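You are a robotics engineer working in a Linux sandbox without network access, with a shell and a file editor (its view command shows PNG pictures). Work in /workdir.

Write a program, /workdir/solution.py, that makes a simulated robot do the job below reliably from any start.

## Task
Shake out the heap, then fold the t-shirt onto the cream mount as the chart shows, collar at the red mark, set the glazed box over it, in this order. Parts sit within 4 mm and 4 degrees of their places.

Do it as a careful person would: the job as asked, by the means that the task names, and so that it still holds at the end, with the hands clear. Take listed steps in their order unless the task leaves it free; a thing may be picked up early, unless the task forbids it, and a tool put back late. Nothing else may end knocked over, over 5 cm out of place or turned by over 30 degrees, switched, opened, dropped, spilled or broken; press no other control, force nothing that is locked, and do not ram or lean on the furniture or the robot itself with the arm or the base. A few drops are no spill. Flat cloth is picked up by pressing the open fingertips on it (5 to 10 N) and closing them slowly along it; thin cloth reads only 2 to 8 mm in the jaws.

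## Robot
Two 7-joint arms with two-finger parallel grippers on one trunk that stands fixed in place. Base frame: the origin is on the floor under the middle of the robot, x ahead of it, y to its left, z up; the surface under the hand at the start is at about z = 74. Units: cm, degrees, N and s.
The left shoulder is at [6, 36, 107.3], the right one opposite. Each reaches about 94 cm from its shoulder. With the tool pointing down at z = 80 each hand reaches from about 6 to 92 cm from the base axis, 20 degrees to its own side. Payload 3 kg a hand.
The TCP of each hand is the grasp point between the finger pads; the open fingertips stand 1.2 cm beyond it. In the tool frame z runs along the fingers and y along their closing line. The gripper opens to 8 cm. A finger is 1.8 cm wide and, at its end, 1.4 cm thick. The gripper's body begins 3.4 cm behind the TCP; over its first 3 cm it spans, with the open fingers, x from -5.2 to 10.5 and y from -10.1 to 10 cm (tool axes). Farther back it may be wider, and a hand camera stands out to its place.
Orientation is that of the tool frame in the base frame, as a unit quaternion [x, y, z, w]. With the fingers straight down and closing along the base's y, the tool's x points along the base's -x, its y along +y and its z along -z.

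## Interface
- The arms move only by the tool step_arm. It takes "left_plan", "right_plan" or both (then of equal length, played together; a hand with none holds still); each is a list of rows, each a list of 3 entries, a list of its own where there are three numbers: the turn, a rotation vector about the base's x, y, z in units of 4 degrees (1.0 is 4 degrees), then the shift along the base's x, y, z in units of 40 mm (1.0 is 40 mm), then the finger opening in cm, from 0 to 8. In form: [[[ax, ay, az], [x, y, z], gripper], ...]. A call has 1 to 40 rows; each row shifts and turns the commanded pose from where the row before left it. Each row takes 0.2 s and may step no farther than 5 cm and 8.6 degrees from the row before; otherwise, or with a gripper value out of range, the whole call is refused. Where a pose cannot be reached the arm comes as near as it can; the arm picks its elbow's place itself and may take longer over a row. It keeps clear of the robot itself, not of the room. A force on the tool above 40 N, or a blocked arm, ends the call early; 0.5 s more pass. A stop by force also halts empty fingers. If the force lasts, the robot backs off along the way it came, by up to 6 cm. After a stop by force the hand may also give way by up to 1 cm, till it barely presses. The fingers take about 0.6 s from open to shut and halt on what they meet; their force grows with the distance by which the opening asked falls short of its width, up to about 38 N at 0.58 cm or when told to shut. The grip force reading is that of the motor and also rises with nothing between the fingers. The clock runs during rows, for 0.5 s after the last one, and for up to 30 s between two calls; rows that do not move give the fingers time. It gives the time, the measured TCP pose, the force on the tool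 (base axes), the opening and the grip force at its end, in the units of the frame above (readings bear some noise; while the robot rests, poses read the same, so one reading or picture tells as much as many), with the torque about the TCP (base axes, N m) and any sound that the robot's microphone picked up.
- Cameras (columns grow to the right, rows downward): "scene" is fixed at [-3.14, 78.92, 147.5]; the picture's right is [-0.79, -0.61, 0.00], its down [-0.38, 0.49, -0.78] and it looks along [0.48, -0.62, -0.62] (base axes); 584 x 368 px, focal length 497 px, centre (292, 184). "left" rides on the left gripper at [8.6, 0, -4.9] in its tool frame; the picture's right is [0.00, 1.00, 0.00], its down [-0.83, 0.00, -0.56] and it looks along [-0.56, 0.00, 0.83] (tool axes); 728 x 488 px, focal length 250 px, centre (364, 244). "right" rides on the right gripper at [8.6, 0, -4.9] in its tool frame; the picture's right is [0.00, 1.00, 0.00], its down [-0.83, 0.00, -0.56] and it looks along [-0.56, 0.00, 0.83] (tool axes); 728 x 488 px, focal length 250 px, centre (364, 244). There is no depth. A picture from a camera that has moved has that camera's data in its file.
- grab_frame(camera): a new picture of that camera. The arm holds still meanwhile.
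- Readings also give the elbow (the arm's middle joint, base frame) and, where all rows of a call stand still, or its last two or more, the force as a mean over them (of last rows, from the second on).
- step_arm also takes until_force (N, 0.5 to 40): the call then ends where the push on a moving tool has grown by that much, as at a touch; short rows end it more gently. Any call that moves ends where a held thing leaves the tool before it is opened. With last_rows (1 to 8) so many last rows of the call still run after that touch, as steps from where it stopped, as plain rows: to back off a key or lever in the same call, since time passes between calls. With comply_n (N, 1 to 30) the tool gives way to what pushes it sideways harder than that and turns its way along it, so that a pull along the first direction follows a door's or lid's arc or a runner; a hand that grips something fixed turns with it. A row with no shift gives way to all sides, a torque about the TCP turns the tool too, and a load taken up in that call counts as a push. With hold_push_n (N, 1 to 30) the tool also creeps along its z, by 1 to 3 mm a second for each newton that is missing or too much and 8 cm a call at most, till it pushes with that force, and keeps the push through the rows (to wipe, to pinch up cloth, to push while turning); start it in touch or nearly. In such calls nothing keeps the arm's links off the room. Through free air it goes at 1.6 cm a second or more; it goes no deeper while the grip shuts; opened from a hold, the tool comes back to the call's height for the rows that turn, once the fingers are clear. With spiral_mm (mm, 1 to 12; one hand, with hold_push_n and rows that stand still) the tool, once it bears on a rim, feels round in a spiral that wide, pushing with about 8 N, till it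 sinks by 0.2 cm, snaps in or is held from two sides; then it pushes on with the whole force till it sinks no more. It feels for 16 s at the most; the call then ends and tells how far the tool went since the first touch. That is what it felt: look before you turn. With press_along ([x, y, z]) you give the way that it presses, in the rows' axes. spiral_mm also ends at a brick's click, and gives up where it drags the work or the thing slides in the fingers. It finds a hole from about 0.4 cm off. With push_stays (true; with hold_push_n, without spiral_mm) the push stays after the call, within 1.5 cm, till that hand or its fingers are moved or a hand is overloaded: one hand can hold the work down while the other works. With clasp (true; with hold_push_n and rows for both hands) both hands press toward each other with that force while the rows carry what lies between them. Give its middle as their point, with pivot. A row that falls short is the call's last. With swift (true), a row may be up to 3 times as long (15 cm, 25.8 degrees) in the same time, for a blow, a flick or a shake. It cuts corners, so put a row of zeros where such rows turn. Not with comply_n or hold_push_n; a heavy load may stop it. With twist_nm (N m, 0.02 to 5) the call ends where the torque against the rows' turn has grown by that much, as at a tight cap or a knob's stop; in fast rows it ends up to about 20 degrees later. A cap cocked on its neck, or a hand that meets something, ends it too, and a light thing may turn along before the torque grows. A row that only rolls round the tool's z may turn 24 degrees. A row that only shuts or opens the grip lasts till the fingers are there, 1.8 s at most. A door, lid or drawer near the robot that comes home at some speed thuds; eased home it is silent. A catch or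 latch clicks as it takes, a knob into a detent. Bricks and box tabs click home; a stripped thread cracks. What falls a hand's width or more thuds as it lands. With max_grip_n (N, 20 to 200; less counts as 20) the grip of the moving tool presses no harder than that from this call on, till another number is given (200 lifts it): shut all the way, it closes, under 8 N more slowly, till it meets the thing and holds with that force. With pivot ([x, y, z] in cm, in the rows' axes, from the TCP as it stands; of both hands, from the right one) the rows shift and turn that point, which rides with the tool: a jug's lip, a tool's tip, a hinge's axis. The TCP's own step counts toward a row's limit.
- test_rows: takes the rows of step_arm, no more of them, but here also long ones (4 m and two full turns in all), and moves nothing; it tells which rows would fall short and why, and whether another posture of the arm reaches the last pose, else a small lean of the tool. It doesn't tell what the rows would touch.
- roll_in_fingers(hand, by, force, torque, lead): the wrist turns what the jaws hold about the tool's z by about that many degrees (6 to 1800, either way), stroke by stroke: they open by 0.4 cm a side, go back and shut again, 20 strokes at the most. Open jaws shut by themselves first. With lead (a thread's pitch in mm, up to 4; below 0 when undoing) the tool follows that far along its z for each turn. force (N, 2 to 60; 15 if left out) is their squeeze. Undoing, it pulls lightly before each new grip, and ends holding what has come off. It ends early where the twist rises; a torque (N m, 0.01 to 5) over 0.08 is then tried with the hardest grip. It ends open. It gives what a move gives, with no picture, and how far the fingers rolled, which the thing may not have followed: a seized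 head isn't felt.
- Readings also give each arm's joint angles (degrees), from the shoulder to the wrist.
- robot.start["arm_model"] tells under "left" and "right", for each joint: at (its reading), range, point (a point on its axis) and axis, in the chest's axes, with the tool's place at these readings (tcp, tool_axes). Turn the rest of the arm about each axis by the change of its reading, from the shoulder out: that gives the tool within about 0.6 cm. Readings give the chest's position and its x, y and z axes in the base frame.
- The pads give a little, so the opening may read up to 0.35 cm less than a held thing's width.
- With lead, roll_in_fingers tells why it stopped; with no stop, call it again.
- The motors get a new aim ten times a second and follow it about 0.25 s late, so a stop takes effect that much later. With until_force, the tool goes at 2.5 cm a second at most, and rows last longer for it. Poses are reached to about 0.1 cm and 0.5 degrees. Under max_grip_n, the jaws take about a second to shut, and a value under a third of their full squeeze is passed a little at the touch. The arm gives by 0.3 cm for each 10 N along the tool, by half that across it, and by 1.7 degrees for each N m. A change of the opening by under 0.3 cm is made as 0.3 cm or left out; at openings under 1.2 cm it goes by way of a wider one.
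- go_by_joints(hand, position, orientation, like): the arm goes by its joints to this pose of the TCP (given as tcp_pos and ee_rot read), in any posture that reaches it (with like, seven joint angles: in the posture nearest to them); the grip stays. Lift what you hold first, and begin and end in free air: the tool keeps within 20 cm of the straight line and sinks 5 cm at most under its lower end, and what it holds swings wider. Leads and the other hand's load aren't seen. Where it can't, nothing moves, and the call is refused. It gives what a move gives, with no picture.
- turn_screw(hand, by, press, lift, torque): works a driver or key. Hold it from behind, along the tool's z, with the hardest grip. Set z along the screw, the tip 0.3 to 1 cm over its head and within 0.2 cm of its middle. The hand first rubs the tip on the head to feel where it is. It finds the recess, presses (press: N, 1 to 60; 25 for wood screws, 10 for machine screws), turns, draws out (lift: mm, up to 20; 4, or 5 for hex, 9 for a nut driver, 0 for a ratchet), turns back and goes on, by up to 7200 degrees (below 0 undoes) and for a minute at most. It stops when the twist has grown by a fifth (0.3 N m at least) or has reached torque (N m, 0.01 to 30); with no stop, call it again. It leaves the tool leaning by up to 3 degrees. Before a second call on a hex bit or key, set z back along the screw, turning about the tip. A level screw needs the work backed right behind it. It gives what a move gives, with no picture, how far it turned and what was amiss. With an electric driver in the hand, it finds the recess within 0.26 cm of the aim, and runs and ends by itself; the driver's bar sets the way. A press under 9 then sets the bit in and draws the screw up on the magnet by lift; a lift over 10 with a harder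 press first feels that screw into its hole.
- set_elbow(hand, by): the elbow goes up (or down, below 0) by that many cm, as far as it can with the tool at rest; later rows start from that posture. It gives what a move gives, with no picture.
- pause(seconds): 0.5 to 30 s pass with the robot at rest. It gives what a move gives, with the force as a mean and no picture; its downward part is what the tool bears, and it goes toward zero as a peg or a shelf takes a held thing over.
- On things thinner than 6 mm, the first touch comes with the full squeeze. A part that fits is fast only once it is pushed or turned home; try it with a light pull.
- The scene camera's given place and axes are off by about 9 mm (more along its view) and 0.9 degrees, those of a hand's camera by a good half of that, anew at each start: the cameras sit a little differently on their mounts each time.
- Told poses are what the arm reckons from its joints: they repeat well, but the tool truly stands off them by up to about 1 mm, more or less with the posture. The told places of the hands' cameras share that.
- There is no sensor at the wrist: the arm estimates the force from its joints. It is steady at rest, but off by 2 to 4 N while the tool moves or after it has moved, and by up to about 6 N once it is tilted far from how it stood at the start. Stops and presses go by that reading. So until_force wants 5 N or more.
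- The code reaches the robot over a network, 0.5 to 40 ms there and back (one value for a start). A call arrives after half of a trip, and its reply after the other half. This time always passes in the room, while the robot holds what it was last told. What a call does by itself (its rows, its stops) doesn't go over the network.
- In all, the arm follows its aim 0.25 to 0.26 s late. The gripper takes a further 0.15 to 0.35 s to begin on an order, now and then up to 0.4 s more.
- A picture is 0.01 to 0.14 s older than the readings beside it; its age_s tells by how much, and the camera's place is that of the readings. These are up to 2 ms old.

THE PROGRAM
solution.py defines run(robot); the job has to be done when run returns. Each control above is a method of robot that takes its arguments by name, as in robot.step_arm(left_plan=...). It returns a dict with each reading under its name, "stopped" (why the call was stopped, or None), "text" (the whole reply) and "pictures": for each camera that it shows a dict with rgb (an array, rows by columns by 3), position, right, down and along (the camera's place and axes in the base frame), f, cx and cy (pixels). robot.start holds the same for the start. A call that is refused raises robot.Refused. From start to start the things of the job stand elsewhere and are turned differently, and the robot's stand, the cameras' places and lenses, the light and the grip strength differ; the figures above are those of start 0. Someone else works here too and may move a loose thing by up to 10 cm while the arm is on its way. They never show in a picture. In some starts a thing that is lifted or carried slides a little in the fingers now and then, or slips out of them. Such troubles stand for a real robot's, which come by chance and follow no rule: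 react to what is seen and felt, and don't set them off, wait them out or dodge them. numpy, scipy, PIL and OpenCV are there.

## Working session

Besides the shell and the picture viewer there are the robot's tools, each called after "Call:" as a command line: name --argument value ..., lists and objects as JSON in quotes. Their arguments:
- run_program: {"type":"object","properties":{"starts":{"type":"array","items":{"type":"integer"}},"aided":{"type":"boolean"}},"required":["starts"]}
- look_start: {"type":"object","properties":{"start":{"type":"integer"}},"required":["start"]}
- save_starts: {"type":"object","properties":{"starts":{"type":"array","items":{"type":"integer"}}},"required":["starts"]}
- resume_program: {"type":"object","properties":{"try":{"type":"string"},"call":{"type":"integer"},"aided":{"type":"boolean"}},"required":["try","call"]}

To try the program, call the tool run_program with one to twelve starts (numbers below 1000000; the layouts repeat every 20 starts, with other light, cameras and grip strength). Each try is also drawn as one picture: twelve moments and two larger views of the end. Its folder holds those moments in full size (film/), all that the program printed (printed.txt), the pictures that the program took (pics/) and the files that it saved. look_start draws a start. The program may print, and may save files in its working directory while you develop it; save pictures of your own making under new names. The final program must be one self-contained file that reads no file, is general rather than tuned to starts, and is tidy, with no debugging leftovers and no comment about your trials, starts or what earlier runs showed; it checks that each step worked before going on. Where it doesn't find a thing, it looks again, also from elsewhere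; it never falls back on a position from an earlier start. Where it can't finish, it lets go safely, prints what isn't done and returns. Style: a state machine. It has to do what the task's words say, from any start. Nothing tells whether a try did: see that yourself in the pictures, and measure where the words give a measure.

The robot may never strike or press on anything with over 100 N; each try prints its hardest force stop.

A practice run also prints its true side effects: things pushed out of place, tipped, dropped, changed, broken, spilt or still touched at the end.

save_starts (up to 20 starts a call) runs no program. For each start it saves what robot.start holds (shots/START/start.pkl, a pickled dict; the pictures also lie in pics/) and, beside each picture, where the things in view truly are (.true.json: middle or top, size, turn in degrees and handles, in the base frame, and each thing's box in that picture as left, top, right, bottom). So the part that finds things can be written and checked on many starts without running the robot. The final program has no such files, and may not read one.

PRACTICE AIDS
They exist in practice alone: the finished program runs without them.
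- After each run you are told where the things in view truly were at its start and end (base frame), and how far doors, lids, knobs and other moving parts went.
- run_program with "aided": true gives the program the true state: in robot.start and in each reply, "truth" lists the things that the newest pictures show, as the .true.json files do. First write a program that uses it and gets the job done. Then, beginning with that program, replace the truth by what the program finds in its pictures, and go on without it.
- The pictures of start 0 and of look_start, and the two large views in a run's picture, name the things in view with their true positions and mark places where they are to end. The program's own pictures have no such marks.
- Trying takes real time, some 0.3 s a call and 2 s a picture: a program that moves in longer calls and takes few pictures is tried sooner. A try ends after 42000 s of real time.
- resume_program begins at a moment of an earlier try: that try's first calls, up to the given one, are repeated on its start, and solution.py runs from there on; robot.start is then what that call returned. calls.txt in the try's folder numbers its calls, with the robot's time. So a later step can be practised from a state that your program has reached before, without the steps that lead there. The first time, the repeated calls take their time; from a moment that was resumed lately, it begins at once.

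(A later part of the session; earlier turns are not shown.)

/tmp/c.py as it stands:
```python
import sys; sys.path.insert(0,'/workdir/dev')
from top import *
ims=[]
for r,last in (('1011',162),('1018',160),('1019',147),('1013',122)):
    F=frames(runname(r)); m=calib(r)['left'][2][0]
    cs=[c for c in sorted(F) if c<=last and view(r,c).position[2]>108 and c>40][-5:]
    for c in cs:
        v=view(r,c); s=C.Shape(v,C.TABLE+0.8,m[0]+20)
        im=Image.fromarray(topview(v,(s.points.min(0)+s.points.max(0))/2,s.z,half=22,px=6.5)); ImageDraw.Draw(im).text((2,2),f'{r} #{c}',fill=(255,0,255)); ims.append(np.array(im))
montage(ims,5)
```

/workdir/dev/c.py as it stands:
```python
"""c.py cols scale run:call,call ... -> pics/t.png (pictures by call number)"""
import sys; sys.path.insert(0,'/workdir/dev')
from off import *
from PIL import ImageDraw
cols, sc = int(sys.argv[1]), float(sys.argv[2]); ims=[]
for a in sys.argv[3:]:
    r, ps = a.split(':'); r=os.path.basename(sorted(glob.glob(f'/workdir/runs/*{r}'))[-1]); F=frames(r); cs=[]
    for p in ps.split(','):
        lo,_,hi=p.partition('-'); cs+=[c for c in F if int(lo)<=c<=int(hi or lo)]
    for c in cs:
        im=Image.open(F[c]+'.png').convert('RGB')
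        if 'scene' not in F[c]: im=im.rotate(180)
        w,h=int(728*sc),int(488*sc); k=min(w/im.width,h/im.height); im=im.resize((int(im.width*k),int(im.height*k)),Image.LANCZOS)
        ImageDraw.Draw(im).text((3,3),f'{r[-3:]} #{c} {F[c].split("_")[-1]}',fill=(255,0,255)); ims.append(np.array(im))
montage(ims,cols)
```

```bash
cd /workdir; grep -n "STATE\|frame\|TROUBLE" runs/030_start1220/log.txt | tail -52 | python3 -c "
import sys,re
for l in sys.stdin:
    l=re.sub(r\"'own_corners': \[\[.*?\]\], \",'',l.strip()); print(l[:330])"
```

```text
448:392 frame right [{'centre': [38.1, -0.2, 74.5], 'corners': [[29.3, 17.6, 74.8], [30.5, -18.7, 76.2], [55.9, -11.9, 74.7], [54.9, 13.1, 75.5]], 'top_z': 76.9, 'lies_open': 0.94, 'neck': [22.1, -0.2, 74.0]}, {'centre': [71.5, -19.4, 77.5], 'yaw': 0.0, 'tilt': 0}]
449:393 frame left [{'centre': [38.1, -0.2, 74.5], 'corners': [[29.3, 17.6, 74.8], [30.5, -18.7, 76.2], [55.9, -11.9, 74.7], [54.9, 13.1, 75.5]], 'top_z': 76.9, 'lies_open': 0.94, 'neck': [22.1, -0.2, 74.0]}, {'centre': [71.5, -19.4, 77.5], 'yaw': 0.0, 'tilt': 0}]
454:STATE fold_sides
459:402 frame right [{'centre': [38.5, 2.8, 74.6], 'corners': [[23.0, -5.5, 74.4], [56.2, -7.0, 74.4], [56.2, 12.8, 75.4], [29.8, 19.1, 74.4]], 'top_z': 77.2, 'lies_open': 0.74, 'neck': [22.5, 1.3, 74.2]}, {'centre': [71.5, -19.4, 77.5], 'yaw': 0.0, 'tilt': 0}, {'centre': [44.0, 58.5, 75.0], 'yaw': -90.0, 'tilt': 0}]
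465:408 frame left [{'centre': [38.5, 2.8, 74.6], 'corners': [[23.0, -5.5, 74.4], [56.2, -7.0, 74.4], [56.2, 12.8, 75.4], [29.8, 19.1, 74.4]], 'top_z': 77.2, 'lies_open': 0.74, 'neck': [22.5, 1.3, 74.2]}, {'centre': [71.5, -19.4, 77.5], 'yaw': 0.0, 'tilt': 0}, {'centre': [44.0, 58.5, 75.0], 'yaw': -90.0, 'tilt': 0}]
466:409 frame right [{'centre': [38.5, 2.8, 74.6], 'corners': [[23.0, -5.5, 74.4], [56.2, -7.0, 74.4], [56.2, 12.8, 75.4], [29.8, 19.1, 74.4]], 'top_z': 77.2, 'lies_open': 0.74, 'neck': [22.5, 1.3, 74.2]}, {'centre': [71.5, -19.4, 77.5], 'yaw': 0.0, 'tilt': 0}, {'centre': [44.0, 58.5, 75.0], 'yaw': -90.0, 'tilt': 0}]
471:STATE fold_sides
476:418 frame right [{'centre': [38.8, -0.3, 74.8], 'corners': [[23.6, 6.3, 74.4], [23.6, -7.5, 74.5], [57.1, -6.2, 74.4], [56.7, 8.0, 74.2]], 'top_z': 77.3, 'lies_open': 0.52, 'neck': [22.8, -0.6, 74.2]}, {'centre': [71.5, -19.4, 77.5], 'yaw': 0.0, 'tilt': 0}, {'centre': [44.0, 58.5, 75.0], 'yaw': -90.0, 'tilt': 0}]
477:STATE slide_strip
481:STATE fold_sides
483:423 frame right [{'centre': [41.3, 0.0, 74.7], 'corners': [[26.2, 6.6, 74.4], [26.3, -7.2, 74.5], [59.5, -5.8, 74.4], [58.6, 8.5, 74.2]], 'top_z': 77.3, 'lies_open': 0.53, 'neck': [25.5, -0.3, 74.2]}, {'centre': [71.5, -19.4, 77.5], 'yaw': 0.0, 'tilt': 0}, {'centre': [44.0, 58.5, 75.0], 'yaw': -90.0, 'tilt': 0}]
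484:STATE fold_top
490:429 frame left [{'centre': [41.3, 0.0, 74.7], 'corners': [[26.2, 6.6, 74.4], [26.3, -7.2, 74.5], [59.5, -5.8, 74.4], [58.6, 8.5, 74.2]], 'top_z': 77.3, 'lies_open': 0.53, 'neck': [25.5, -0.3, 74.2]}, {'centre': [71.5, -19.4, 77.5], 'yaw': 0.0, 'tilt': 0}]
491:430 frame right [{'centre': [41.3, 0.0, 74.7], 'corners': [[26.2, 6.6, 74.4], [26.3, -7.2, 74.5], [59.5, -5.8, 74.4], [58.6, 8.5, 74.2]], 'top_z': 77.3, 'lies_open': 0.53, 'neck': [25.5, -0.3, 74.2]}, {'centre': [71.5, -19.4, 77.5], 'yaw': 0.0, 'tilt': 0}]
495:434 frame left [{'centre': [43.4, 0.3, 77.2], 'corners': [[37.8, 8.0, 76.1], [37.0, -7.2, 75.4], [52.6, -6.5, 74.4], [52.3, 7.8, 74.2]], 'top_z': 85.1, 'lies_open': 0.26, 'neck': [42.5, 0.5, 84.0]}, {'centre': [71.5, -19.4, 77.5], 'yaw': 0.0, 'tilt': 0}]
496:435 frame right [{'centre': [43.4, 0.3, 77.2], 'corners': [[37.8, 8.0, 76.1], [37.0, -7.2, 75.5], [52.6, -6.5, 74.4], [52.3, 7.8, 74.2]], 'top_z': 85.1, 'lies_open': 0.26, 'neck': [42.5, 0.5, 84.0]}, {'centre': [71.5, -19.4, 77.5], 'yaw': 0.0, 'tilt': 0}]
499:STATE smooth_collar
504:442 frame right [{'centre': [45.9, 0.1, 75.3], 'corners': [[37.9, -7.0, 75.0], [53.2, -7.2, 75.8], [55.0, 6.8, 75.7], [38.5, 7.6, 75.4]], 'top_z': 77.6, 'lies_open': 0.27, 'neck': [54.9, 0.1, 74.4]}, {'centre': [71.5, -19.4, 77.5], 'yaw': 0.0, 'tilt': 0}, {'centre': [44.0, 58.5, 75.0], 'yaw': -90.0, 'tilt': 0}]
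506:STATE smooth_collar
508:445 frame right [{'centre': [45.9, 0.1, 75.3], 'corners': [[37.9, -7.0, 75.1], [53.3, -7.3, 75.5], [55.1, 6.9, 75.3], [38.5, 7.6, 75.4]], 'top_z': 77.2, 'lies_open': 0.28, 'neck': [55.0, 0.1, 74.2]}, {'centre': [71.5, -19.4, 77.5], 'yaw': 0.0, 'tilt': 0}, {'centre': [44.0, 58.5, 75.0], 'yaw': -90.0, 'tilt': 0}]
510:447 frame right [{'centre': [45.9, 0.1, 75.3], 'corners': [[37.9, -7.0, 75.1], [53.3, -7.3, 75.5], [55.1, 6.9, 75.3], [38.5, 7.6, 75.4]], 'top_z': 77.2, 'lies_open': 0.28, 'neck': [55.0, 0.1, 74.2]}, {'centre': [71.5, -19.4, 77.5], 'yaw': 0.0, 'tilt': 0}, {'centre': [44.0, 58.5, 75.0], 'yaw': -90.0, 'tilt': 0}]
512:449 frame right [{'centre': [45.9, 0.1, 75.3], 'corners': [[37.9, -7.0, 75.1], [53.3, -7.3, 75.5], [55.1, 6.9, 75.3], [38.5, 7.6, 75.4]], 'top_z': 77.2, 'lies_open': 0.28, 'neck': [55.0, 0.1, 74.2]}, {'centre': [71.5, -19.4, 77.5], 'yaw': 0.0, 'tilt': 0}, {'centre': [44.0, 58.5, 75.0], 'yaw': -90.0, 'tilt': 0}]
513:STATE carry_shirt
515:451 frame right [{'centre': [45.9, 0.1, 75.3], 'corners': [[37.9, -7.0, 75.1], [53.3, -7.3, 75.5], [55.1, 6.9, 75.3], [38.5, 7.6, 75.4]], 'top_z': 77.2, 'lies_open': 0.28, 'neck': [55.0, 0.1, 74.2]}, {'centre': [71.5, -19.4, 77.5], 'yaw': 0.0, 'tilt': 0}, {'centre': [44.0, 58.5, 75.0], 'yaw': -90.0, 'tilt': 0}]
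517:453 frame left [{'centre': [45.9, 0.1, 75.3], 'corners': [[37.9, -7.0, 75.1], [53.3, -7.3, 75.5], [55.1, 6.9, 75.3], [38.5, 7.6, 75.4]], 'top_z': 77.2, 'lies_open': 0.28, 'neck': [55.0, 0.1, 74.2]}, {'centre': [71.5, -19.4, 77.5], 'yaw': 0.0, 'tilt': 0}, {'centre': [44.0, 58.5, 75.0], 'yaw': -90.0, 'tilt': 0}]
520:456 frame left [{'centre': [45.9, 0.1, 75.3], 'corners': [[37.9, -7.0, 75.1], [53.3, -7.3, 75.5], [55.1, 6.9, 75.3], [38.5, 7.6, 75.4]], 'top_z': 77.2, 'lies_open': 0.28, 'neck': [55.0, 0.1, 74.2]}, {'centre': [71.5, -19.4, 77.5], 'yaw': 0.0, 'tilt': 0}]
526:STATE centre_shirt
528:463 frame left [{'centre': [43.8, 58.1, 76.8], 'corners': [[36.6, 65.3, 76.5], [35.8, 51.1, 77.5], [51.3, 51.1, 76.8], [52.4, 65.8, 76.2]], 'top_z': 79.1, 'lies_open': 0.28, 'neck': [52.8, 58.8, 75.7]}, {'centre': [71.5, -19.4, 77.5], 'yaw': 0.0, 'tilt': 0}, {'centre': [44.0, 58.5, 75.0], 'yaw': -90.0, 'tilt': 0}]
532:STATE centre_shirt
534:468 frame left [{'centre': [44.2, 58.3, 76.7], 'corners': [[36.4, 51.2, 77.5], [51.7, 51.1, 76.7], [52.9, 65.9, 76.1], [37.4, 66.1, 76.6]], 'top_z': 78.7, 'lies_open': 0.29, 'neck': [53.2, 58.9, 75.7]}, {'centre': [71.5, -19.4, 77.5], 'yaw': 0.0, 'tilt': 0}, {'centre': [44.0, 58.5, 75.0], 'yaw': -90.0, 'tilt': 0}]
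535:STATE fetch_box
537:470 frame right [{'centre': [44.2, 58.3, 76.7], 'corners': [[36.4, 51.2, 77.5], [51.7, 51.1, 76.7], [52.9, 65.9, 76.1], [37.4, 66.1, 76.6]], 'top_z': 78.7, 'lies_open': 0.29, 'neck': [53.2, 58.9, 75.7]}, {'centre': [71.5, -19.4, 77.5], 'yaw': 0.0, 'tilt': 0}, {'centre': [44.0, 58.5, 75.0], 'yaw': -90.0, 'tilt': 0}]
539:472 frame right [{'centre': [44.2, 58.3, 76.7], 'corners': [[36.4, 51.2, 77.5], [51.7, 51.1, 76.7], [52.9, 65.9, 76.1], [37.4, 66.1, 76.6]], 'top_z': 78.7, 'lies_open': 0.29, 'neck': [53.2, 58.9, 75.7]}, {'centre': [71.5, -19.4, 77.5], 'yaw': 0.0, 'tilt': 0}, {'centre': [44.0, 58.5, 75.0], 'yaw': -90.0, 'tilt': 0}]
544:STATE set_box
546:478 frame left [{'centre': [44.2, 58.3, 76.7], 'corners': [[36.4, 51.2, 77.5], [51.7, 51.1, 76.7], [52.9, 65.9, 76.1], [37.4, 66.1, 76.6]], 'top_z': 78.7, 'lies_open': 0.29, 'neck': [53.2, 58.9, 75.7]}, {'centre': [41.5, -5.5, 77.5], 'yaw': -90.0, 'tilt': 0}, {'centre': [44.0, 58.5, 75.0], 'yaw': -90.0, 'tilt': 0}]
549:481 frame left [{'centre': [44.2, 58.3, 76.7], 'corners': [[36.4, 51.2, 77.5], [51.7, 51.1, 76.7], [52.9, 65.9, 76.1], [37.4, 66.1, 76.6]], 'top_z': 78.7, 'lies_open': 0.29, 'neck': [53.2, 58.9, 75.7]}, {'centre': [41.5, -5.5, 77.5], 'yaw': -90.0, 'tilt': 0}]
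551:483 frame left [{'centre': [44.2, 58.3, 76.7], 'corners': [[36.4, 51.2, 77.5], [51.7, 51.1, 76.7], [52.9, 65.9, 76.1], [37.4, 66.1, 76.6]], 'top_z': 78.7, 'lies_open': 0.29, 'neck': [53.2, 58.9, 75.7]}, {'centre': [41.5, -5.5, 77.5], 'yaw': -90.0, 'tilt': 0}]
556:TROUBLE dropped at 18 l [41.2, 22.9, 98.3, -0.8, 11.1, 70.3] F[-1.8, -5.2, 2.1] g3.98/0 | r [43.5, -49.5, 106.0, 19.9, -0.0, 0.2] F[0.7, 0.1, 0.6] g7.95/0
560:STATE check_box
562:492 frame left [{'centre': [44.2, 58.3, 76.7], 'corners': [[36.4, 51.2, 77.5], [51.7, 51.1, 76.7], [52.9, 65.9, 76.1], [37.4, 66.1, 76.6]], 'top_z': 78.7, 'lies_open': 0.29, 'neck': [53.2, 58.9, 75.7]}, {'centre': [40.8, 31.1, 77.5], 'yaw': -89.0, 'tilt': 0}, {'centre': [44.0, 58.5, 75.0], 'yaw': -90.0, 'tilt': 0}]
564:494 frame left [{'centre': [44.2, 58.3, 76.7], 'corners': [[36.4, 51.2, 77.5], [51.7, 51.1, 76.7], [52.9, 65.9, 76.1], [37.4, 66.1, 76.6]], 'top_z': 78.7, 'lies_open': 0.29, 'neck': [53.2, 58.9, 75.7]}, {'centre': [40.8, 31.1, 77.5], 'yaw': -89.0, 'tilt': 0}, {'centre': [44.0, 58.5, 75.0], 'yaw': -90.0, 'tilt': 0}]
566:496 frame left [{'centre': [44.2, 58.3, 76.7], 'corners': [[36.4, 51.2, 77.5], [51.7, 51.1, 76.7], [52.9, 65.9, 76.1], [37.4, 66.1, 76.6]], 'top_z': 78.7, 'lies_open': 0.29, 'neck': [53.2, 58.9, 75.7]}, {'centre': [40.8, 31.1, 77.5], 'yaw': -89.0, 'tilt': 0}, {'centre': [44.0, 58.5, 75.0], 'yaw': -90.0, 'tilt': 0}]
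568:498 frame left [{'centre': [44.2, 58.3, 76.7], 'corners': [[36.4, 51.2, 77.5], [51.7, 51.1, 76.7], [52.9, 65.9, 76.1], [37.4, 66.1, 76.6]], 'top_z': 78.7, 'lies_open': 0.29, 'neck': [53.2, 58.9, 75.7]}, {'centre': [40.8, 31.1, 77.5], 'yaw': -89.0, 'tilt': 0}, {'centre': [44.0, 58.5, 75.0], 'yaw': -90.0, 'tilt': 0}]
569:STATE set_box
571:500 frame left [{'centre': [44.2, 58.3, 76.7], 'corners': [[36.4, 51.2, 77.5], [51.7, 51.1, 76.7], [52.9, 65.9, 76.1], [37.4, 66.1, 76.6]], 'top_z': 78.7, 'lies_open': 0.29, 'neck': [53.2, 58.9, 75.7]}, {'centre': [40.8, 31.1, 77.5], 'yaw': -89.0, 'tilt': 0}, {'centre': [44.0, 58.5, 75.0], 'yaw': -90.0, 'tilt': 0}]
574:503 frame left [{'centre': [44.2, 58.3, 76.7], 'corners': [[36.4, 51.2, 77.5], [51.7, 51.1, 76.7], [52.9, 65.9, 76.1], [37.4, 66.1, 76.6]], 'top_z': 78.7, 'lies_open': 0.29, 'neck': [53.2, 58.9, 75.7]}, {'centre': [40.8, 31.1, 77.5], 'yaw': -89.0, 'tilt': 0}, {'centre': [44.0, 58.5, 75.0], 'yaw': -90.0, 'tilt': 0}]
576:505 frame left [{'centre': [44.2, 58.3, 76.7], 'corners': [[36.4, 51.2, 77.5], [51.7, 51.1, 76.7], [52.9, 65.9, 76.1], [37.4, 66.1, 76.6]], 'top_z': 78.7, 'lies_open': 0.29, 'neck': [53.2, 58.9, 75.7]}, {'centre': [40.8, 31.1, 77.5], 'yaw': -89.0, 'tilt': 0}, {'centre': [44.0, 58.5, 75.0], 'yaw': -90.0, 'tilt': 0}]
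584:STATE check_box
586:514 frame left [{'centre': [45.1, 57.1, 76.7], 'corners': [[36.7, 50.6, 77.3], [52.2, 49.2, 76.8], [54.7, 63.6, 76.4], [38.7, 65.5, 77.2]], 'top_z': 78.6, 'lies_open': 0.29, 'neck': [54.2, 56.7, 75.7]}, {'centre': [44.0, 58.8, 78.4], 'yaw': -90.0, 'tilt': 0}, {'centre': [44.2, 58.6, 75.0], 'yaw': -90.0, 'tilt': 0}]
588:516 frame left [{'centre': [45.1, 57.1, 76.7], 'corners': [[36.7, 50.6, 77.3], [52.2, 49.2, 76.8], [54.7, 63.6, 76.4], [38.7, 65.5, 77.2]], 'top_z': 78.6, 'lies_open': 0.29, 'neck': [54.2, 56.7, 75.7]}, {'centre': [44.0, 58.8, 78.4], 'yaw': -90.0, 'tilt': 0}, {'centre': [44.2, 58.6, 75.0], 'yaw': -90.0, 'tilt': 0}]
590:518 frame left [{'centre': [45.1, 57.1, 76.7], 'corners': [[36.7, 50.6, 77.3], [52.2, 49.2, 76.8], [54.7, 63.6, 76.4], [38.7, 65.5, 77.2]], 'top_z': 78.6, 'lies_open': 0.29, 'neck': [54.2, 56.7, 75.7]}, {'centre': [44.0, 58.8, 78.4], 'yaw': -90.0, 'tilt': 0}, {'centre': [44.2, 58.6, 75.0], 'yaw': -90.0, 'tilt': 0}]
592:520 frame left [{'centre': [45.1, 57.1, 76.7], 'corners': [[36.7, 50.6, 77.3], [52.2, 49.2, 76.8], [54.7, 63.6, 76.4], [38.7, 65.5, 77.2]], 'top_z': 78.6, 'lies_open': 0.29, 'neck': [54.2, 56.7, 75.7]}, {'centre': [44.0, 58.8, 78.4], 'yaw': -90.0, 'tilt': 0}, {'centre': [44.2, 58.6, 75.0], 'yaw': -90.0, 'tilt': 0}]
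```

```bash
cd /workdir; sed -n '577,585p' runs/030_start1220/log.txt | cut -c1-260; cd dev; python3 c.py 3 0.69 030_start1220:500,503,505,514,518,520
```

```text
506 t=1080.4 w=4115 n=3 ['swift'] l [40.48, 41.34, 84.29] F[1.6, -0.5, -0.8] M[-0.04, 0.18, 0.04] g3.98/0 J[-8, 0, -1, 159, -2, 32, -5] E0 
507 t=1083.0 w=4116 n=7 [] l [40.44, 41.38, 81.28] F[-0.7, -1.5, 0.1] M[0.14, -0.07, -0.09] g1.18/37 J[-8, 6, -1, 158, -2, 26, -5] E0 
508 t=1084.1 w=4117 n=3 [] l [40.97, 41.8, 82.06] F[-0.2, -3.4, -4.8] M[0.16, 0.05, -0.17] g1.18/37 J[-7, 5, -2, 158, -8, 27, -2] E0 
509 t=1092.6 w=4127 n=40 [] l [43.99, 55.87, 95.8] F[1.1, -1.4, -1.9] M[0.1, 0.09, 0.16] g1.18/37 J[-11, -5, 0, 148, -62, 61, 38] E1 
510 t=1100.0 w=4159 n=34 [] l [43.97, 68.05, 84.12] F[-0.3, -4.4, -0.8] M[0.15, 0.1, 0.03] g1.18/37 J[-30, 17, -8, 134, -16, 34, -24] E-0 
511 t=1102.0 w=4169 n=7 ['until_force'] l [44.01, 68.96, 82.29] F[1.3, -3.7, -2.6] M[0.13, -0.16, 0.25] g1.18/37 J[-35, 21, -5, 131, -8, 36, -32] E-0 
512 t=1104.5 w=4172 n=4 [] l [44.06, 69.04, 87.32] F[-1.4, -2.2, 1.6] M[0.06, -0.02, -0.15] g3.47/0 J[-34, 14, -5, 131, -8, 42, -33] E-0 
STATE check_box
513 t=1106.3 w=4173 n=4 ['swift'] l [50.05, 58.51, 102.23] F[0.8, -3.5, 1.5] M[0.11, 0.17, -0.29] g7.98/0 J[-24, 6, 1, 116, -9, 78, -21] E0 Traceback (most recent call last):
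  File "/workdir/dev/c.py", line 15, in <module>
    montage(ims,cols)
    ~~~~~~~^^^^^^^^^^
  File "/workdir/dev/off.py", line 24, in montage
    h = max(i.shape[0] for i in ims); w = max(i.shape[1] for i in ims)
ValueError: max() iterable argument is empty
```

View /workdir/pics/t.png

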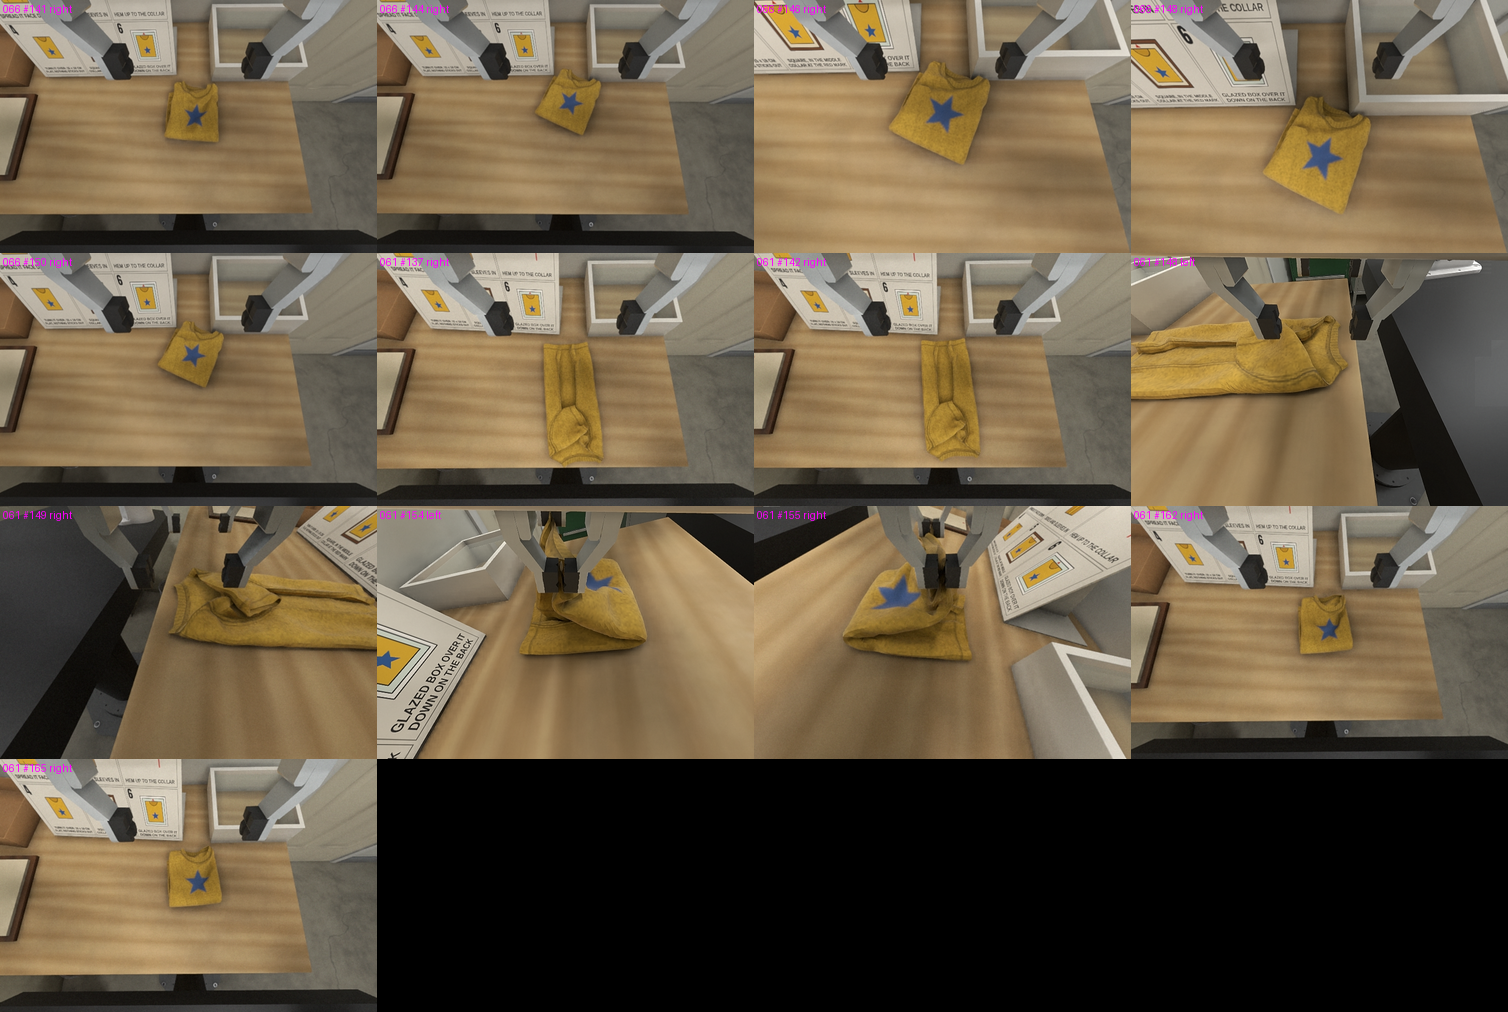

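```bash
cd /workdir; ls runs/030_start1220/pics | grep png | wc -l; ls runs/030_start1220/pics | grep png | tail -5; grep -c grab_frame runs/030_start1220/calls.txt; sed -n 1,30p dev/off.py; df -h /workdir | tail -1; ls runs/030_start1220/film
```

```text
106
561_left.png
570_left.png
572_left.png
574_left.png
576_left.png
103
"""offline helpers"""
import sys, json, glob, os, time
import numpy as np, cv2
from PIL import Image
def core():
    ns = {'__name__': 'core'}
    import types
    m = types.ModuleType('core'); sys.modules['core'] = m
    exec(compile(''.join(open(f).read() for f in sorted(glob.glob('/workdir/src/*.py'))), 'core', 'exec'), m.__dict__)
    return m
def pic(path):
    if not path.startswith('/'): path = '/workdir/runs/' + path
    d = json.load(open(path.replace('.png', '') + '.json'))
    d = {k: np.array(v) if isinstance(v, list) else v for k, v in d.items()}
    d['rgb'] = np.array(Image.open(path.replace('.png', '') + '.png').convert('RGB'))
    return d
def truth(s):
    T = {}
    for c in ('scene', 'left', 'right'):
        for t in json.load(open(f'/workdir/shots/{s % 20}/pics/000_{c}.true.json'))['things']: T[t['name']] = t
    T.setdefault('cream mount', {'name': 'cream mount', 'centre': [round(T['baby t-shirt']['centre'][0] / 5) * 5 - 1, round(T['baby t-shirt']['centre'][1] / 5) * 5 + 33.5, 75.0], 'yaw': -90.0})
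    return T
def montage(ims, cols, out='/workdir/pics/t.png'):
    h = max(i.shape[0] for i in ims); w = max(i.shape[1] for i in ims)
    W = np.zeros((h * ((len(ims) + cols - 1) // cols), w * cols, 3), np.uint8)
    for k, i in enumerate(ims):
        W[(k // cols) * h:(k // cols) * h + i.shape[0], (k % cols) * w:(k % cols) * w + i.shape[1]] = i
    Image.fromarray(W).save(out)
import re
def frames(run):
/dev/vda        252G  4.2G   77G   6% /
00_0s.png
01_35s.png
02_78s.png
03_118s.png
04_170s.png
05_247s.png
06_346s.png
07_497s.png
08_691s.png
09_809s.png
10_947s.png
11_1110s.png
```

View /workdir/runs/030_start1220/film.png

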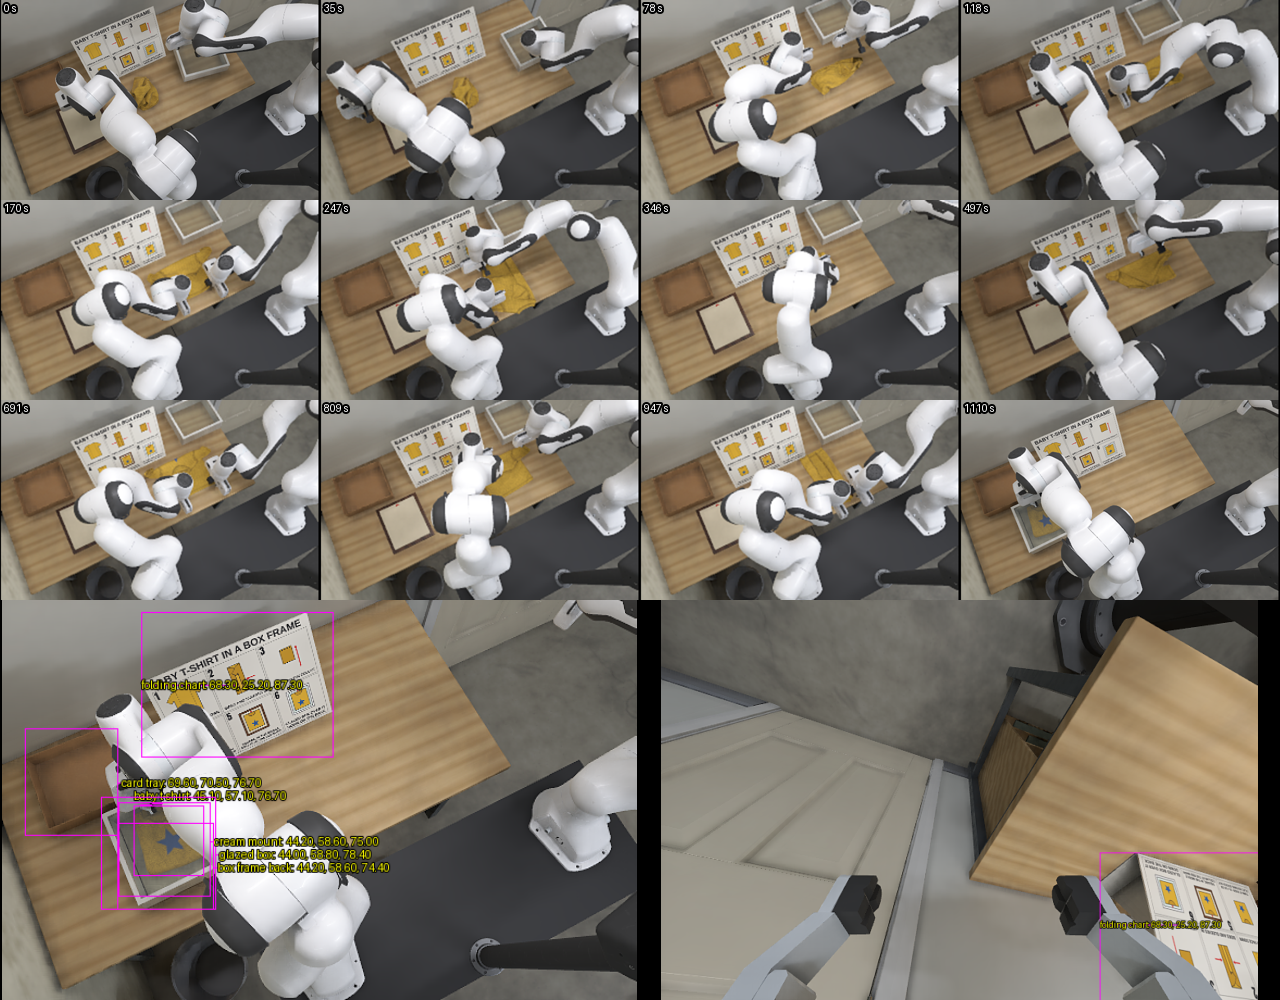

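```bash
cd /workdir/dev; python3 c.py 3 0.69 030_start1220:497-525
```

```text
(no output)
```

View /workdir/pics/t.png

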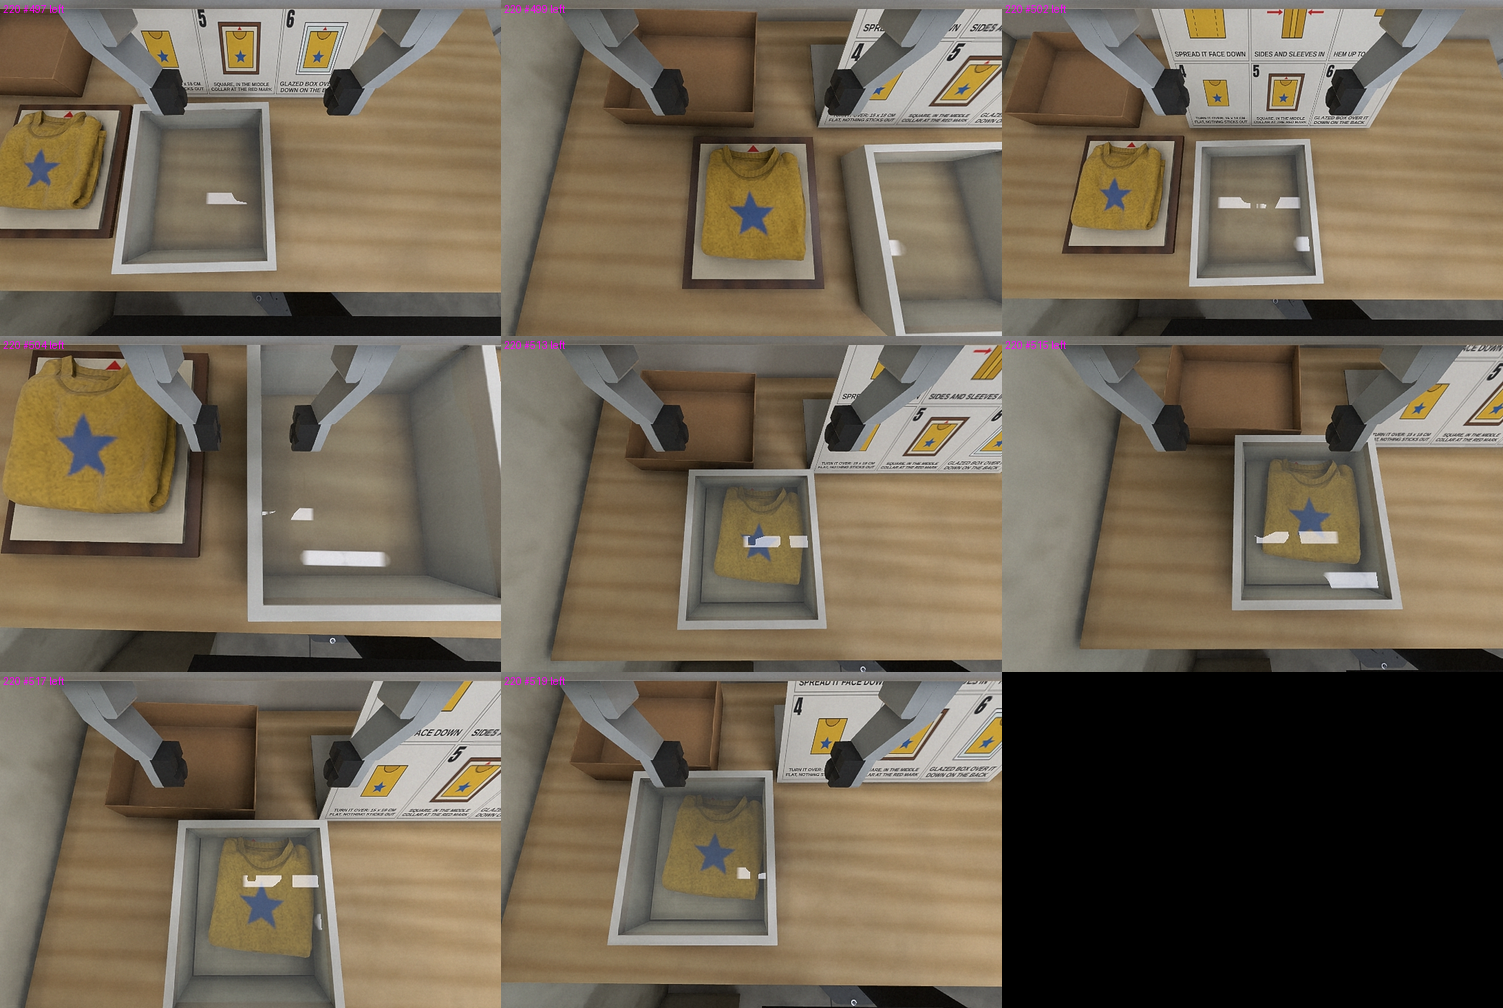

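```bash
cd /workdir; cat > dev/ev.py <<'E'
"""ev.py run : states, with mount / shirt truth when it changes"""
import sys, re, glob, ast
f = sorted(glob.glob(f'/workdir/runs/*{sys.argv[1]}/log.txt'))[-1]; last = None; out = []
for l in open(f):
    if l.startswith('STATE'): out.append(l.split()[1])
    elif l.startswith('TROUBLE'): out.append('!' + l[8:40].strip())
    elif ' frame ' in l:
        T = ast.literal_eval(l[l.index('['):]); m = [t for t in T if t['centre'][2] == 75.0 and 'yaw' in t]
        if m and (last is None or abs(m[0]['centre'][0] - last[0]) + abs(m[0]['centre'][1] - last[1]) > 0.25):
            last = m[0]['centre']; out.append('<#%s mount %s %s>' % (l.split()[0], last[:2], m[0]['yaw']))
print(' '.join(out))
E
for s in 1218 1212 1215 1221; do python3 dev/ev.py $s; echo; done; grep -n -B3 -A1 "TROUBLE" runs/030_start1215/log.txt | grep -v frame | head -8 | cut -c1-420;  grep -n -B6 -A4 "TROUBLE.*blocked" runs/030_start1217/log.txt | grep -v frame | cut -c1-380
```

```text
survey <#3 mount [49.0, 63.5] -90.0> park_box park_box park_box sort_out shake_out sort_out spread sort_out lay_by_hem sort_out turn_over sort_out fold_sides fold_sides fold_sides slide_strip fold_sides fold_top smooth_collar smooth_collar carry_shirt centre_shirt centre_shirt sort_out shake_out sort_out shake_out sort_out spread sort_out spread sort_out spread sort_out shake_out sort_out spread sort_out spread sort_out lay_by_hem sort_out spread sort_out lay_by_hem sort_out fold_sides fold_sides fold_sides slide_strip fold_sides fold_top smooth_collar smooth_collar carry_shirt centre_shirt sort_out shake_out sort_out spread sort_out spread sort_out spread sort_out shake_out sort_out spread sort_out spread sort_out lay_by_hem sort_out spread sort_out lay_by_hem sort_out fold_sides fold_sides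 fold_sides fold_top smooth_collar smooth_collar carry_shirt centre_shirt centre_shirt fetch_box set_box !the box is no longer where it wa check_box set_box !dropped at 32 l [48.9, 53.4, 98. check_box clear_box centre_shirt <#659 mount [49.7, 58.9] -94.0> fetch_box set_box check_box

survey <#3 mount [49.0, 58.5] -90.0> park_box park_box sort_out shake_out sort_out spread sort_out shake_out sort_out spread sort_out spread sort_out lay_by_hem sort_out fold_sides fold_sides fold_sides fold_top smooth_collar smooth_collar carry_shirt centre_shirt centre_shirt sort_out shake_out sort_out shake_out sort_out spread sort_out spread sort_out spread sort_out shake_out sort_out spread sort_out shake_out sort_out spread sort_out spread sort_out spread sort_out shake_out sort_out spread sort_out lay_by_hem sort_out fold_sides fold_sides fold_sides slide_strip fold_sides fold_top smooth_collar smooth_collar carry_shirt centre_shirt centre_shirt fetch_box set_box !dropped at 15 l [45.9, 21.0, 97. check_box set_box check_box

survey <#3 mount [44.0, 58.5] -90.0> park_box park_box sort_out shake_out sort_out spread sort_out shake_out sort_out spread sort_out lay_by_hem sort_out fold_sides fold_sides fold_sides fold_top smooth_collar smooth_collar carry_shirt centre_shirt sort_out shake_out sort_out shake_out sort_out spread sort_out lay_by_hem sort_out turn_over sort_out fold_sides !stopped in row 2 (left hand): th fold_sides sort_out fold_sides fold_sides fold_sides slide_strip fold_sides fold_top smooth_collar smooth_collar carry_shirt centre_shirt centre_shirt centre_shirt sort_out shake_out sort_out shake_out sort_out spread sort_out spread sort_out lay_by_hem sort_out turn_over sort_out fold_sides fold_sides fold_sides fold_top smooth_collar smooth_collar carry_shirt centre_shirt centre_shirt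 fetch_box set_box !dropped at 24 l [42.4, 34.6, 98. check_box clear_box centre_shirt fetch_box set_box check_box

survey <#3 mount [44.0, 58.5] -90.0> park_box park_box park_box sort_out shake_out sort_out shake_out sort_out spread sort_out shake_out sort_out spread sort_out spread sort_out lay_by_hem sort_out turn_over sort_out fold_sides fold_sides fold_sides slide_strip fold_sides fold_top smooth_collar smooth_collar carry_shirt carry_shirt centre_shirt centre_shirt sort_out shake_out sort_out shake_out sort_out spread sort_out lay_by_hem sort_out turn_over sort_out fold_sides fold_sides fold_sides slide_strip fold_sides fold_top smooth_collar smooth_collar carry_shirt centre_shirt fetch_box set_box !dropped at 26 l [42.9, 38.6, 98. check_box !the views of the box do not agre check_box !the views of the box do not agre check_box !the views of the box do not agre check_box !the views of the box do not agre check_box !the views of the box do not agre check_box !the views of the box do not agre check_box !the views of the box do not agre check_box !the views of the box do not agre check_box !the views of the box do not agre check_box !the views of the box do not agre

271-241 t=550.3 w=2761 n=3 [] l [52.38, -16.33, 76.05] F[0.0, 0.5, -0.5] M[0.02, 0.05, 0.07] g3.56/0 J[15, 73, 50, 68, -40, 72, 58] E11 | r [29.94, -21.69, 75.96] F[-1.1, 0.2, -2.0] M[0.05, -0.32, 0.02] g3.60/0 J[-49, 33, 55, 161, -50, 29, 61] E18 
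272-242 t=559.2 w=2804 n=10 ['hold_push_n'] l [52.25, -16.31, 75.63] F[-0.4, -0.2, 7.7] M[0.22, 0.03, 0.0] g0.25/30 J[15, 73, 49, 69, -40, 71, 58] E11 | r [29.71, -21.64, 75.59] F[-0.4, -0.8, 6.3] M[0.2, -0.17, -0.13] g0.25/30 J[-48, 33, 53, 161, -51, 28, 61] E18 
273-243 t=561.0 w=2812 n=13 [] l [51.39, -16.92, 75.65] F[1.2, -0.2, 3.5] M[0.06, 0.05, 0.07] g0.25/30 J[10, 83, 65, 67, -58, 79, 63] E13 | r [29.69, -21.67, 75.61] F[-0.7, 0.8, 0.6] M[0.0, -0.1, -0.04] g0.25/30 J[-48, 33, 53, 161, -51, 27, 61] E18 ['stops so far: 1, the hardest at 54 N', 'stopped in row 2 (left hand): the force on the tool passed its limit at 54 N (the readings are from after the stop); the commande
274:TROUBLE stopped in row 2 (left hand): the force on the tool passed its limit at 54 N (the readings are from after the stop); the commanded pose is now the measured one l [51.4, -16.9, 75.6, -6.3, 17.4, 1.5] F[1.2, -0.2, 3.5] g0.25/30 | r [29.7, -21.7, 75.6, -4.7, 19.2, 1.9] F[-0.7, 0.8, 0.6] g0.25/30
275-244 t=565.7 w=2821 n=13 [] l [51.36, 8.08, 87.94] F[-0.2, -0.5, -1.3] M[0.06, 0.15, -0.02] g3.53/0 J[-37, 65, 79, 113, -55, 80, 60] E24 | r [32.84, -21.74, 87.97] F[-0.6, 0.8, -0.7] M[-0.07, -0.23, 0.05] g3.53/0 J[-88, 36, 101, 161, -33, 52, 52] E19 ['stops so far: 1, the hardest at 54 N']
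--
583-514 t=1165.5 w=4471 n=7 [] l [41.35, 4.88, 81.3] F[-0.7, 1.7, 0.8] M[-0.19, 0.02, 0.01] g1.18/30 J[15, 20, 23, 137, -4, 32, 41] E4 ['stops so far: 1, the hardest at 54 N']
584-515 t=1169.4 w=4474 n=17 [] l [40.86, 41.82, 82.06] F[0.2, -1.6, -2.6] M[0.03, 0.07, 0.02] g1.18/30 J[-12, 5, 3, 158, -8, 27, -1] E0 ['stops so far: 1, the hardest at 54 N']
127-110 t=242.2 w=1341 n=13 ['swift'] l [30.39, -21.82, 78.64] F[0.5, 0.4, 0.0] M[0.08, -0.03, 0.05] g2.62/0 J[-75, -51, 137, 102, 53, 53, 34] E-14 | r [51.41, -16.61, 82.86] F[0.4, -0.5, -1.1] M[0.08, -0.03, -0.06] g2.62/0 J[-39, 39, 59, 129, -42, 48, 50] E17 ['left hand out of reach, approached as far as the arm can: row 1 (row 1: the arm would meet the other arm; short by 4.
128-112 t=246.9 w=1344 n=0 ['hand', 'position', 'orientation', 'like'] l [30.36, -18.81, 90.98] F[0.4, 0.4, 1.2] M[0.04, -0.03, 0.09] g2.62/0 J[59, 22, 6, 113, 6, 48, 60] E1 
129-115 t=249.4 w=1346 n=0 ['hand', 'position', 'orientation', 'like'] r [48.48, -16.61, 94.03] F[1.4, 0.5, -1.6] M[-0.04, 0.26, -0.05] g2.62/0 J[10, 2, 13, 135, 5, 52, 20] E0 
130-116 t=251.0 w=1347 n=11 ['swift'] l [30.4, -18.71, 90.97] F[0.6, 0.2, 1.3] M[0.08, 0.02, -0.05] g8.02/0 J[59, 22, 6, 114, 6, 48, 60] E1 | r [48.05, -14.97, 94.99] F[1.1, -1.4, -1.7] M[0.06, 0.0, -0.04] g7.98/0 J[11, 2, 14, 134, 6, 55, 21] E0 ['left hand out of reach, approached as far as the arm can: row 1 (row 1: the arm would meet the other arm; short by 6.4 cm and 1.0 de
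132-118 t=253.9 w=1350 n=9 ['swift'] l [30.41, -18.51, 91.06] F[0.5, 1.5, 0.3] M[0.04, 0.08, -0.08] g8.02/0 J[59, 22, 6, 114, 6, 48, 60] E1 | r [48.0, -15.06, 95.11] F[0.5, -1.4, -2.4] M[0.02, -0.01, 0.02] g7.98/0 J[105, 11, -81, 133, 18, 57, 11] E-6 ['left hand out of reach, approached as far as the arm can: row 1 (row 1: the arm would meet the other arm; short by 5.2 cm and 1
133:TROUBLE stopped in row 1 (left hand): the arm was blocked (arm near the other arm); the commanded pose is now the measured one l [30.4, -18.5, 91.1, 0.0, 7.3, 0.0] F[0.5, 1.5, 0.3] g8.02/0 | r [48.0, -15.1, 95.1, 0.2, 11.6, 0.1] F[0.5, -1.4, -2.4] g7.98/0
134-119 t=256.4 w=1352 n=10 [] l [30.45, -16.38, 93.56] F[0.7, 0.7, 1.1] M[0.07, 0.05, -0.07] g3.46/0 J[58, 16, 6, 118, 6, 50, 59] E1 | r [47.97, -15.85, 97.6] F[1.0, 1.8, -0.3] M[-0.23, -0.07, 0.12] g3.53/0 J[121, 8, -98, 133, 15, 60, 13] E-4 ['left hand out of reach, approached as far as the arm can: row 5 (row 5: the arm would meet the other arm; short by 2.1 cm and 0.0 degr
135-120 t=257.4 w=1352 n=2 [] r [47.99, -20.06, 97.64] F[0.4, -0.6, -1.6] M[0.0, 0.03, -0.05] g3.53/0 J[122, 15, -104, 135, 21, 62, 4] E-8 ['stops so far: 1']
136-121 t=258.3 w=1353 n=7 [] l [30.45, -16.4, 93.56] F[0.2, 0.7, 1.0] M[0.06, 0.01, 0.03] g3.46/0 J[58, 16, 6, 118, 6, 50, 59] E1 ['left hand out of reach, approached as far as the arm can: row 2 (row 2: the arm would meet the other arm; short by 4.2 cm and 0.0 degrees)', 'stops so far: 1']
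137-122 t=259.0 w=1354 n=10 ['swift'] l [30.44, -16.37, 93.57] F[0.1, 1.1, 1.1] M[0.03, 0.04, 0.02] g3.46/0 J[58, 16, 6, 118, 6, 50, 59] E1 | r [48.59, -22.25, 98.96] F[-0.1, -0.5, 0.1] M[-0.04, -0.15, 0.03] g3.53/0 J[124, 18, -109, 136, 22, 63, 0] E-9 ['left hand out of reach, approached as far as the arm can: row 1 (row 1: the arm would meet the other arm; short by 6.5 cm and
```

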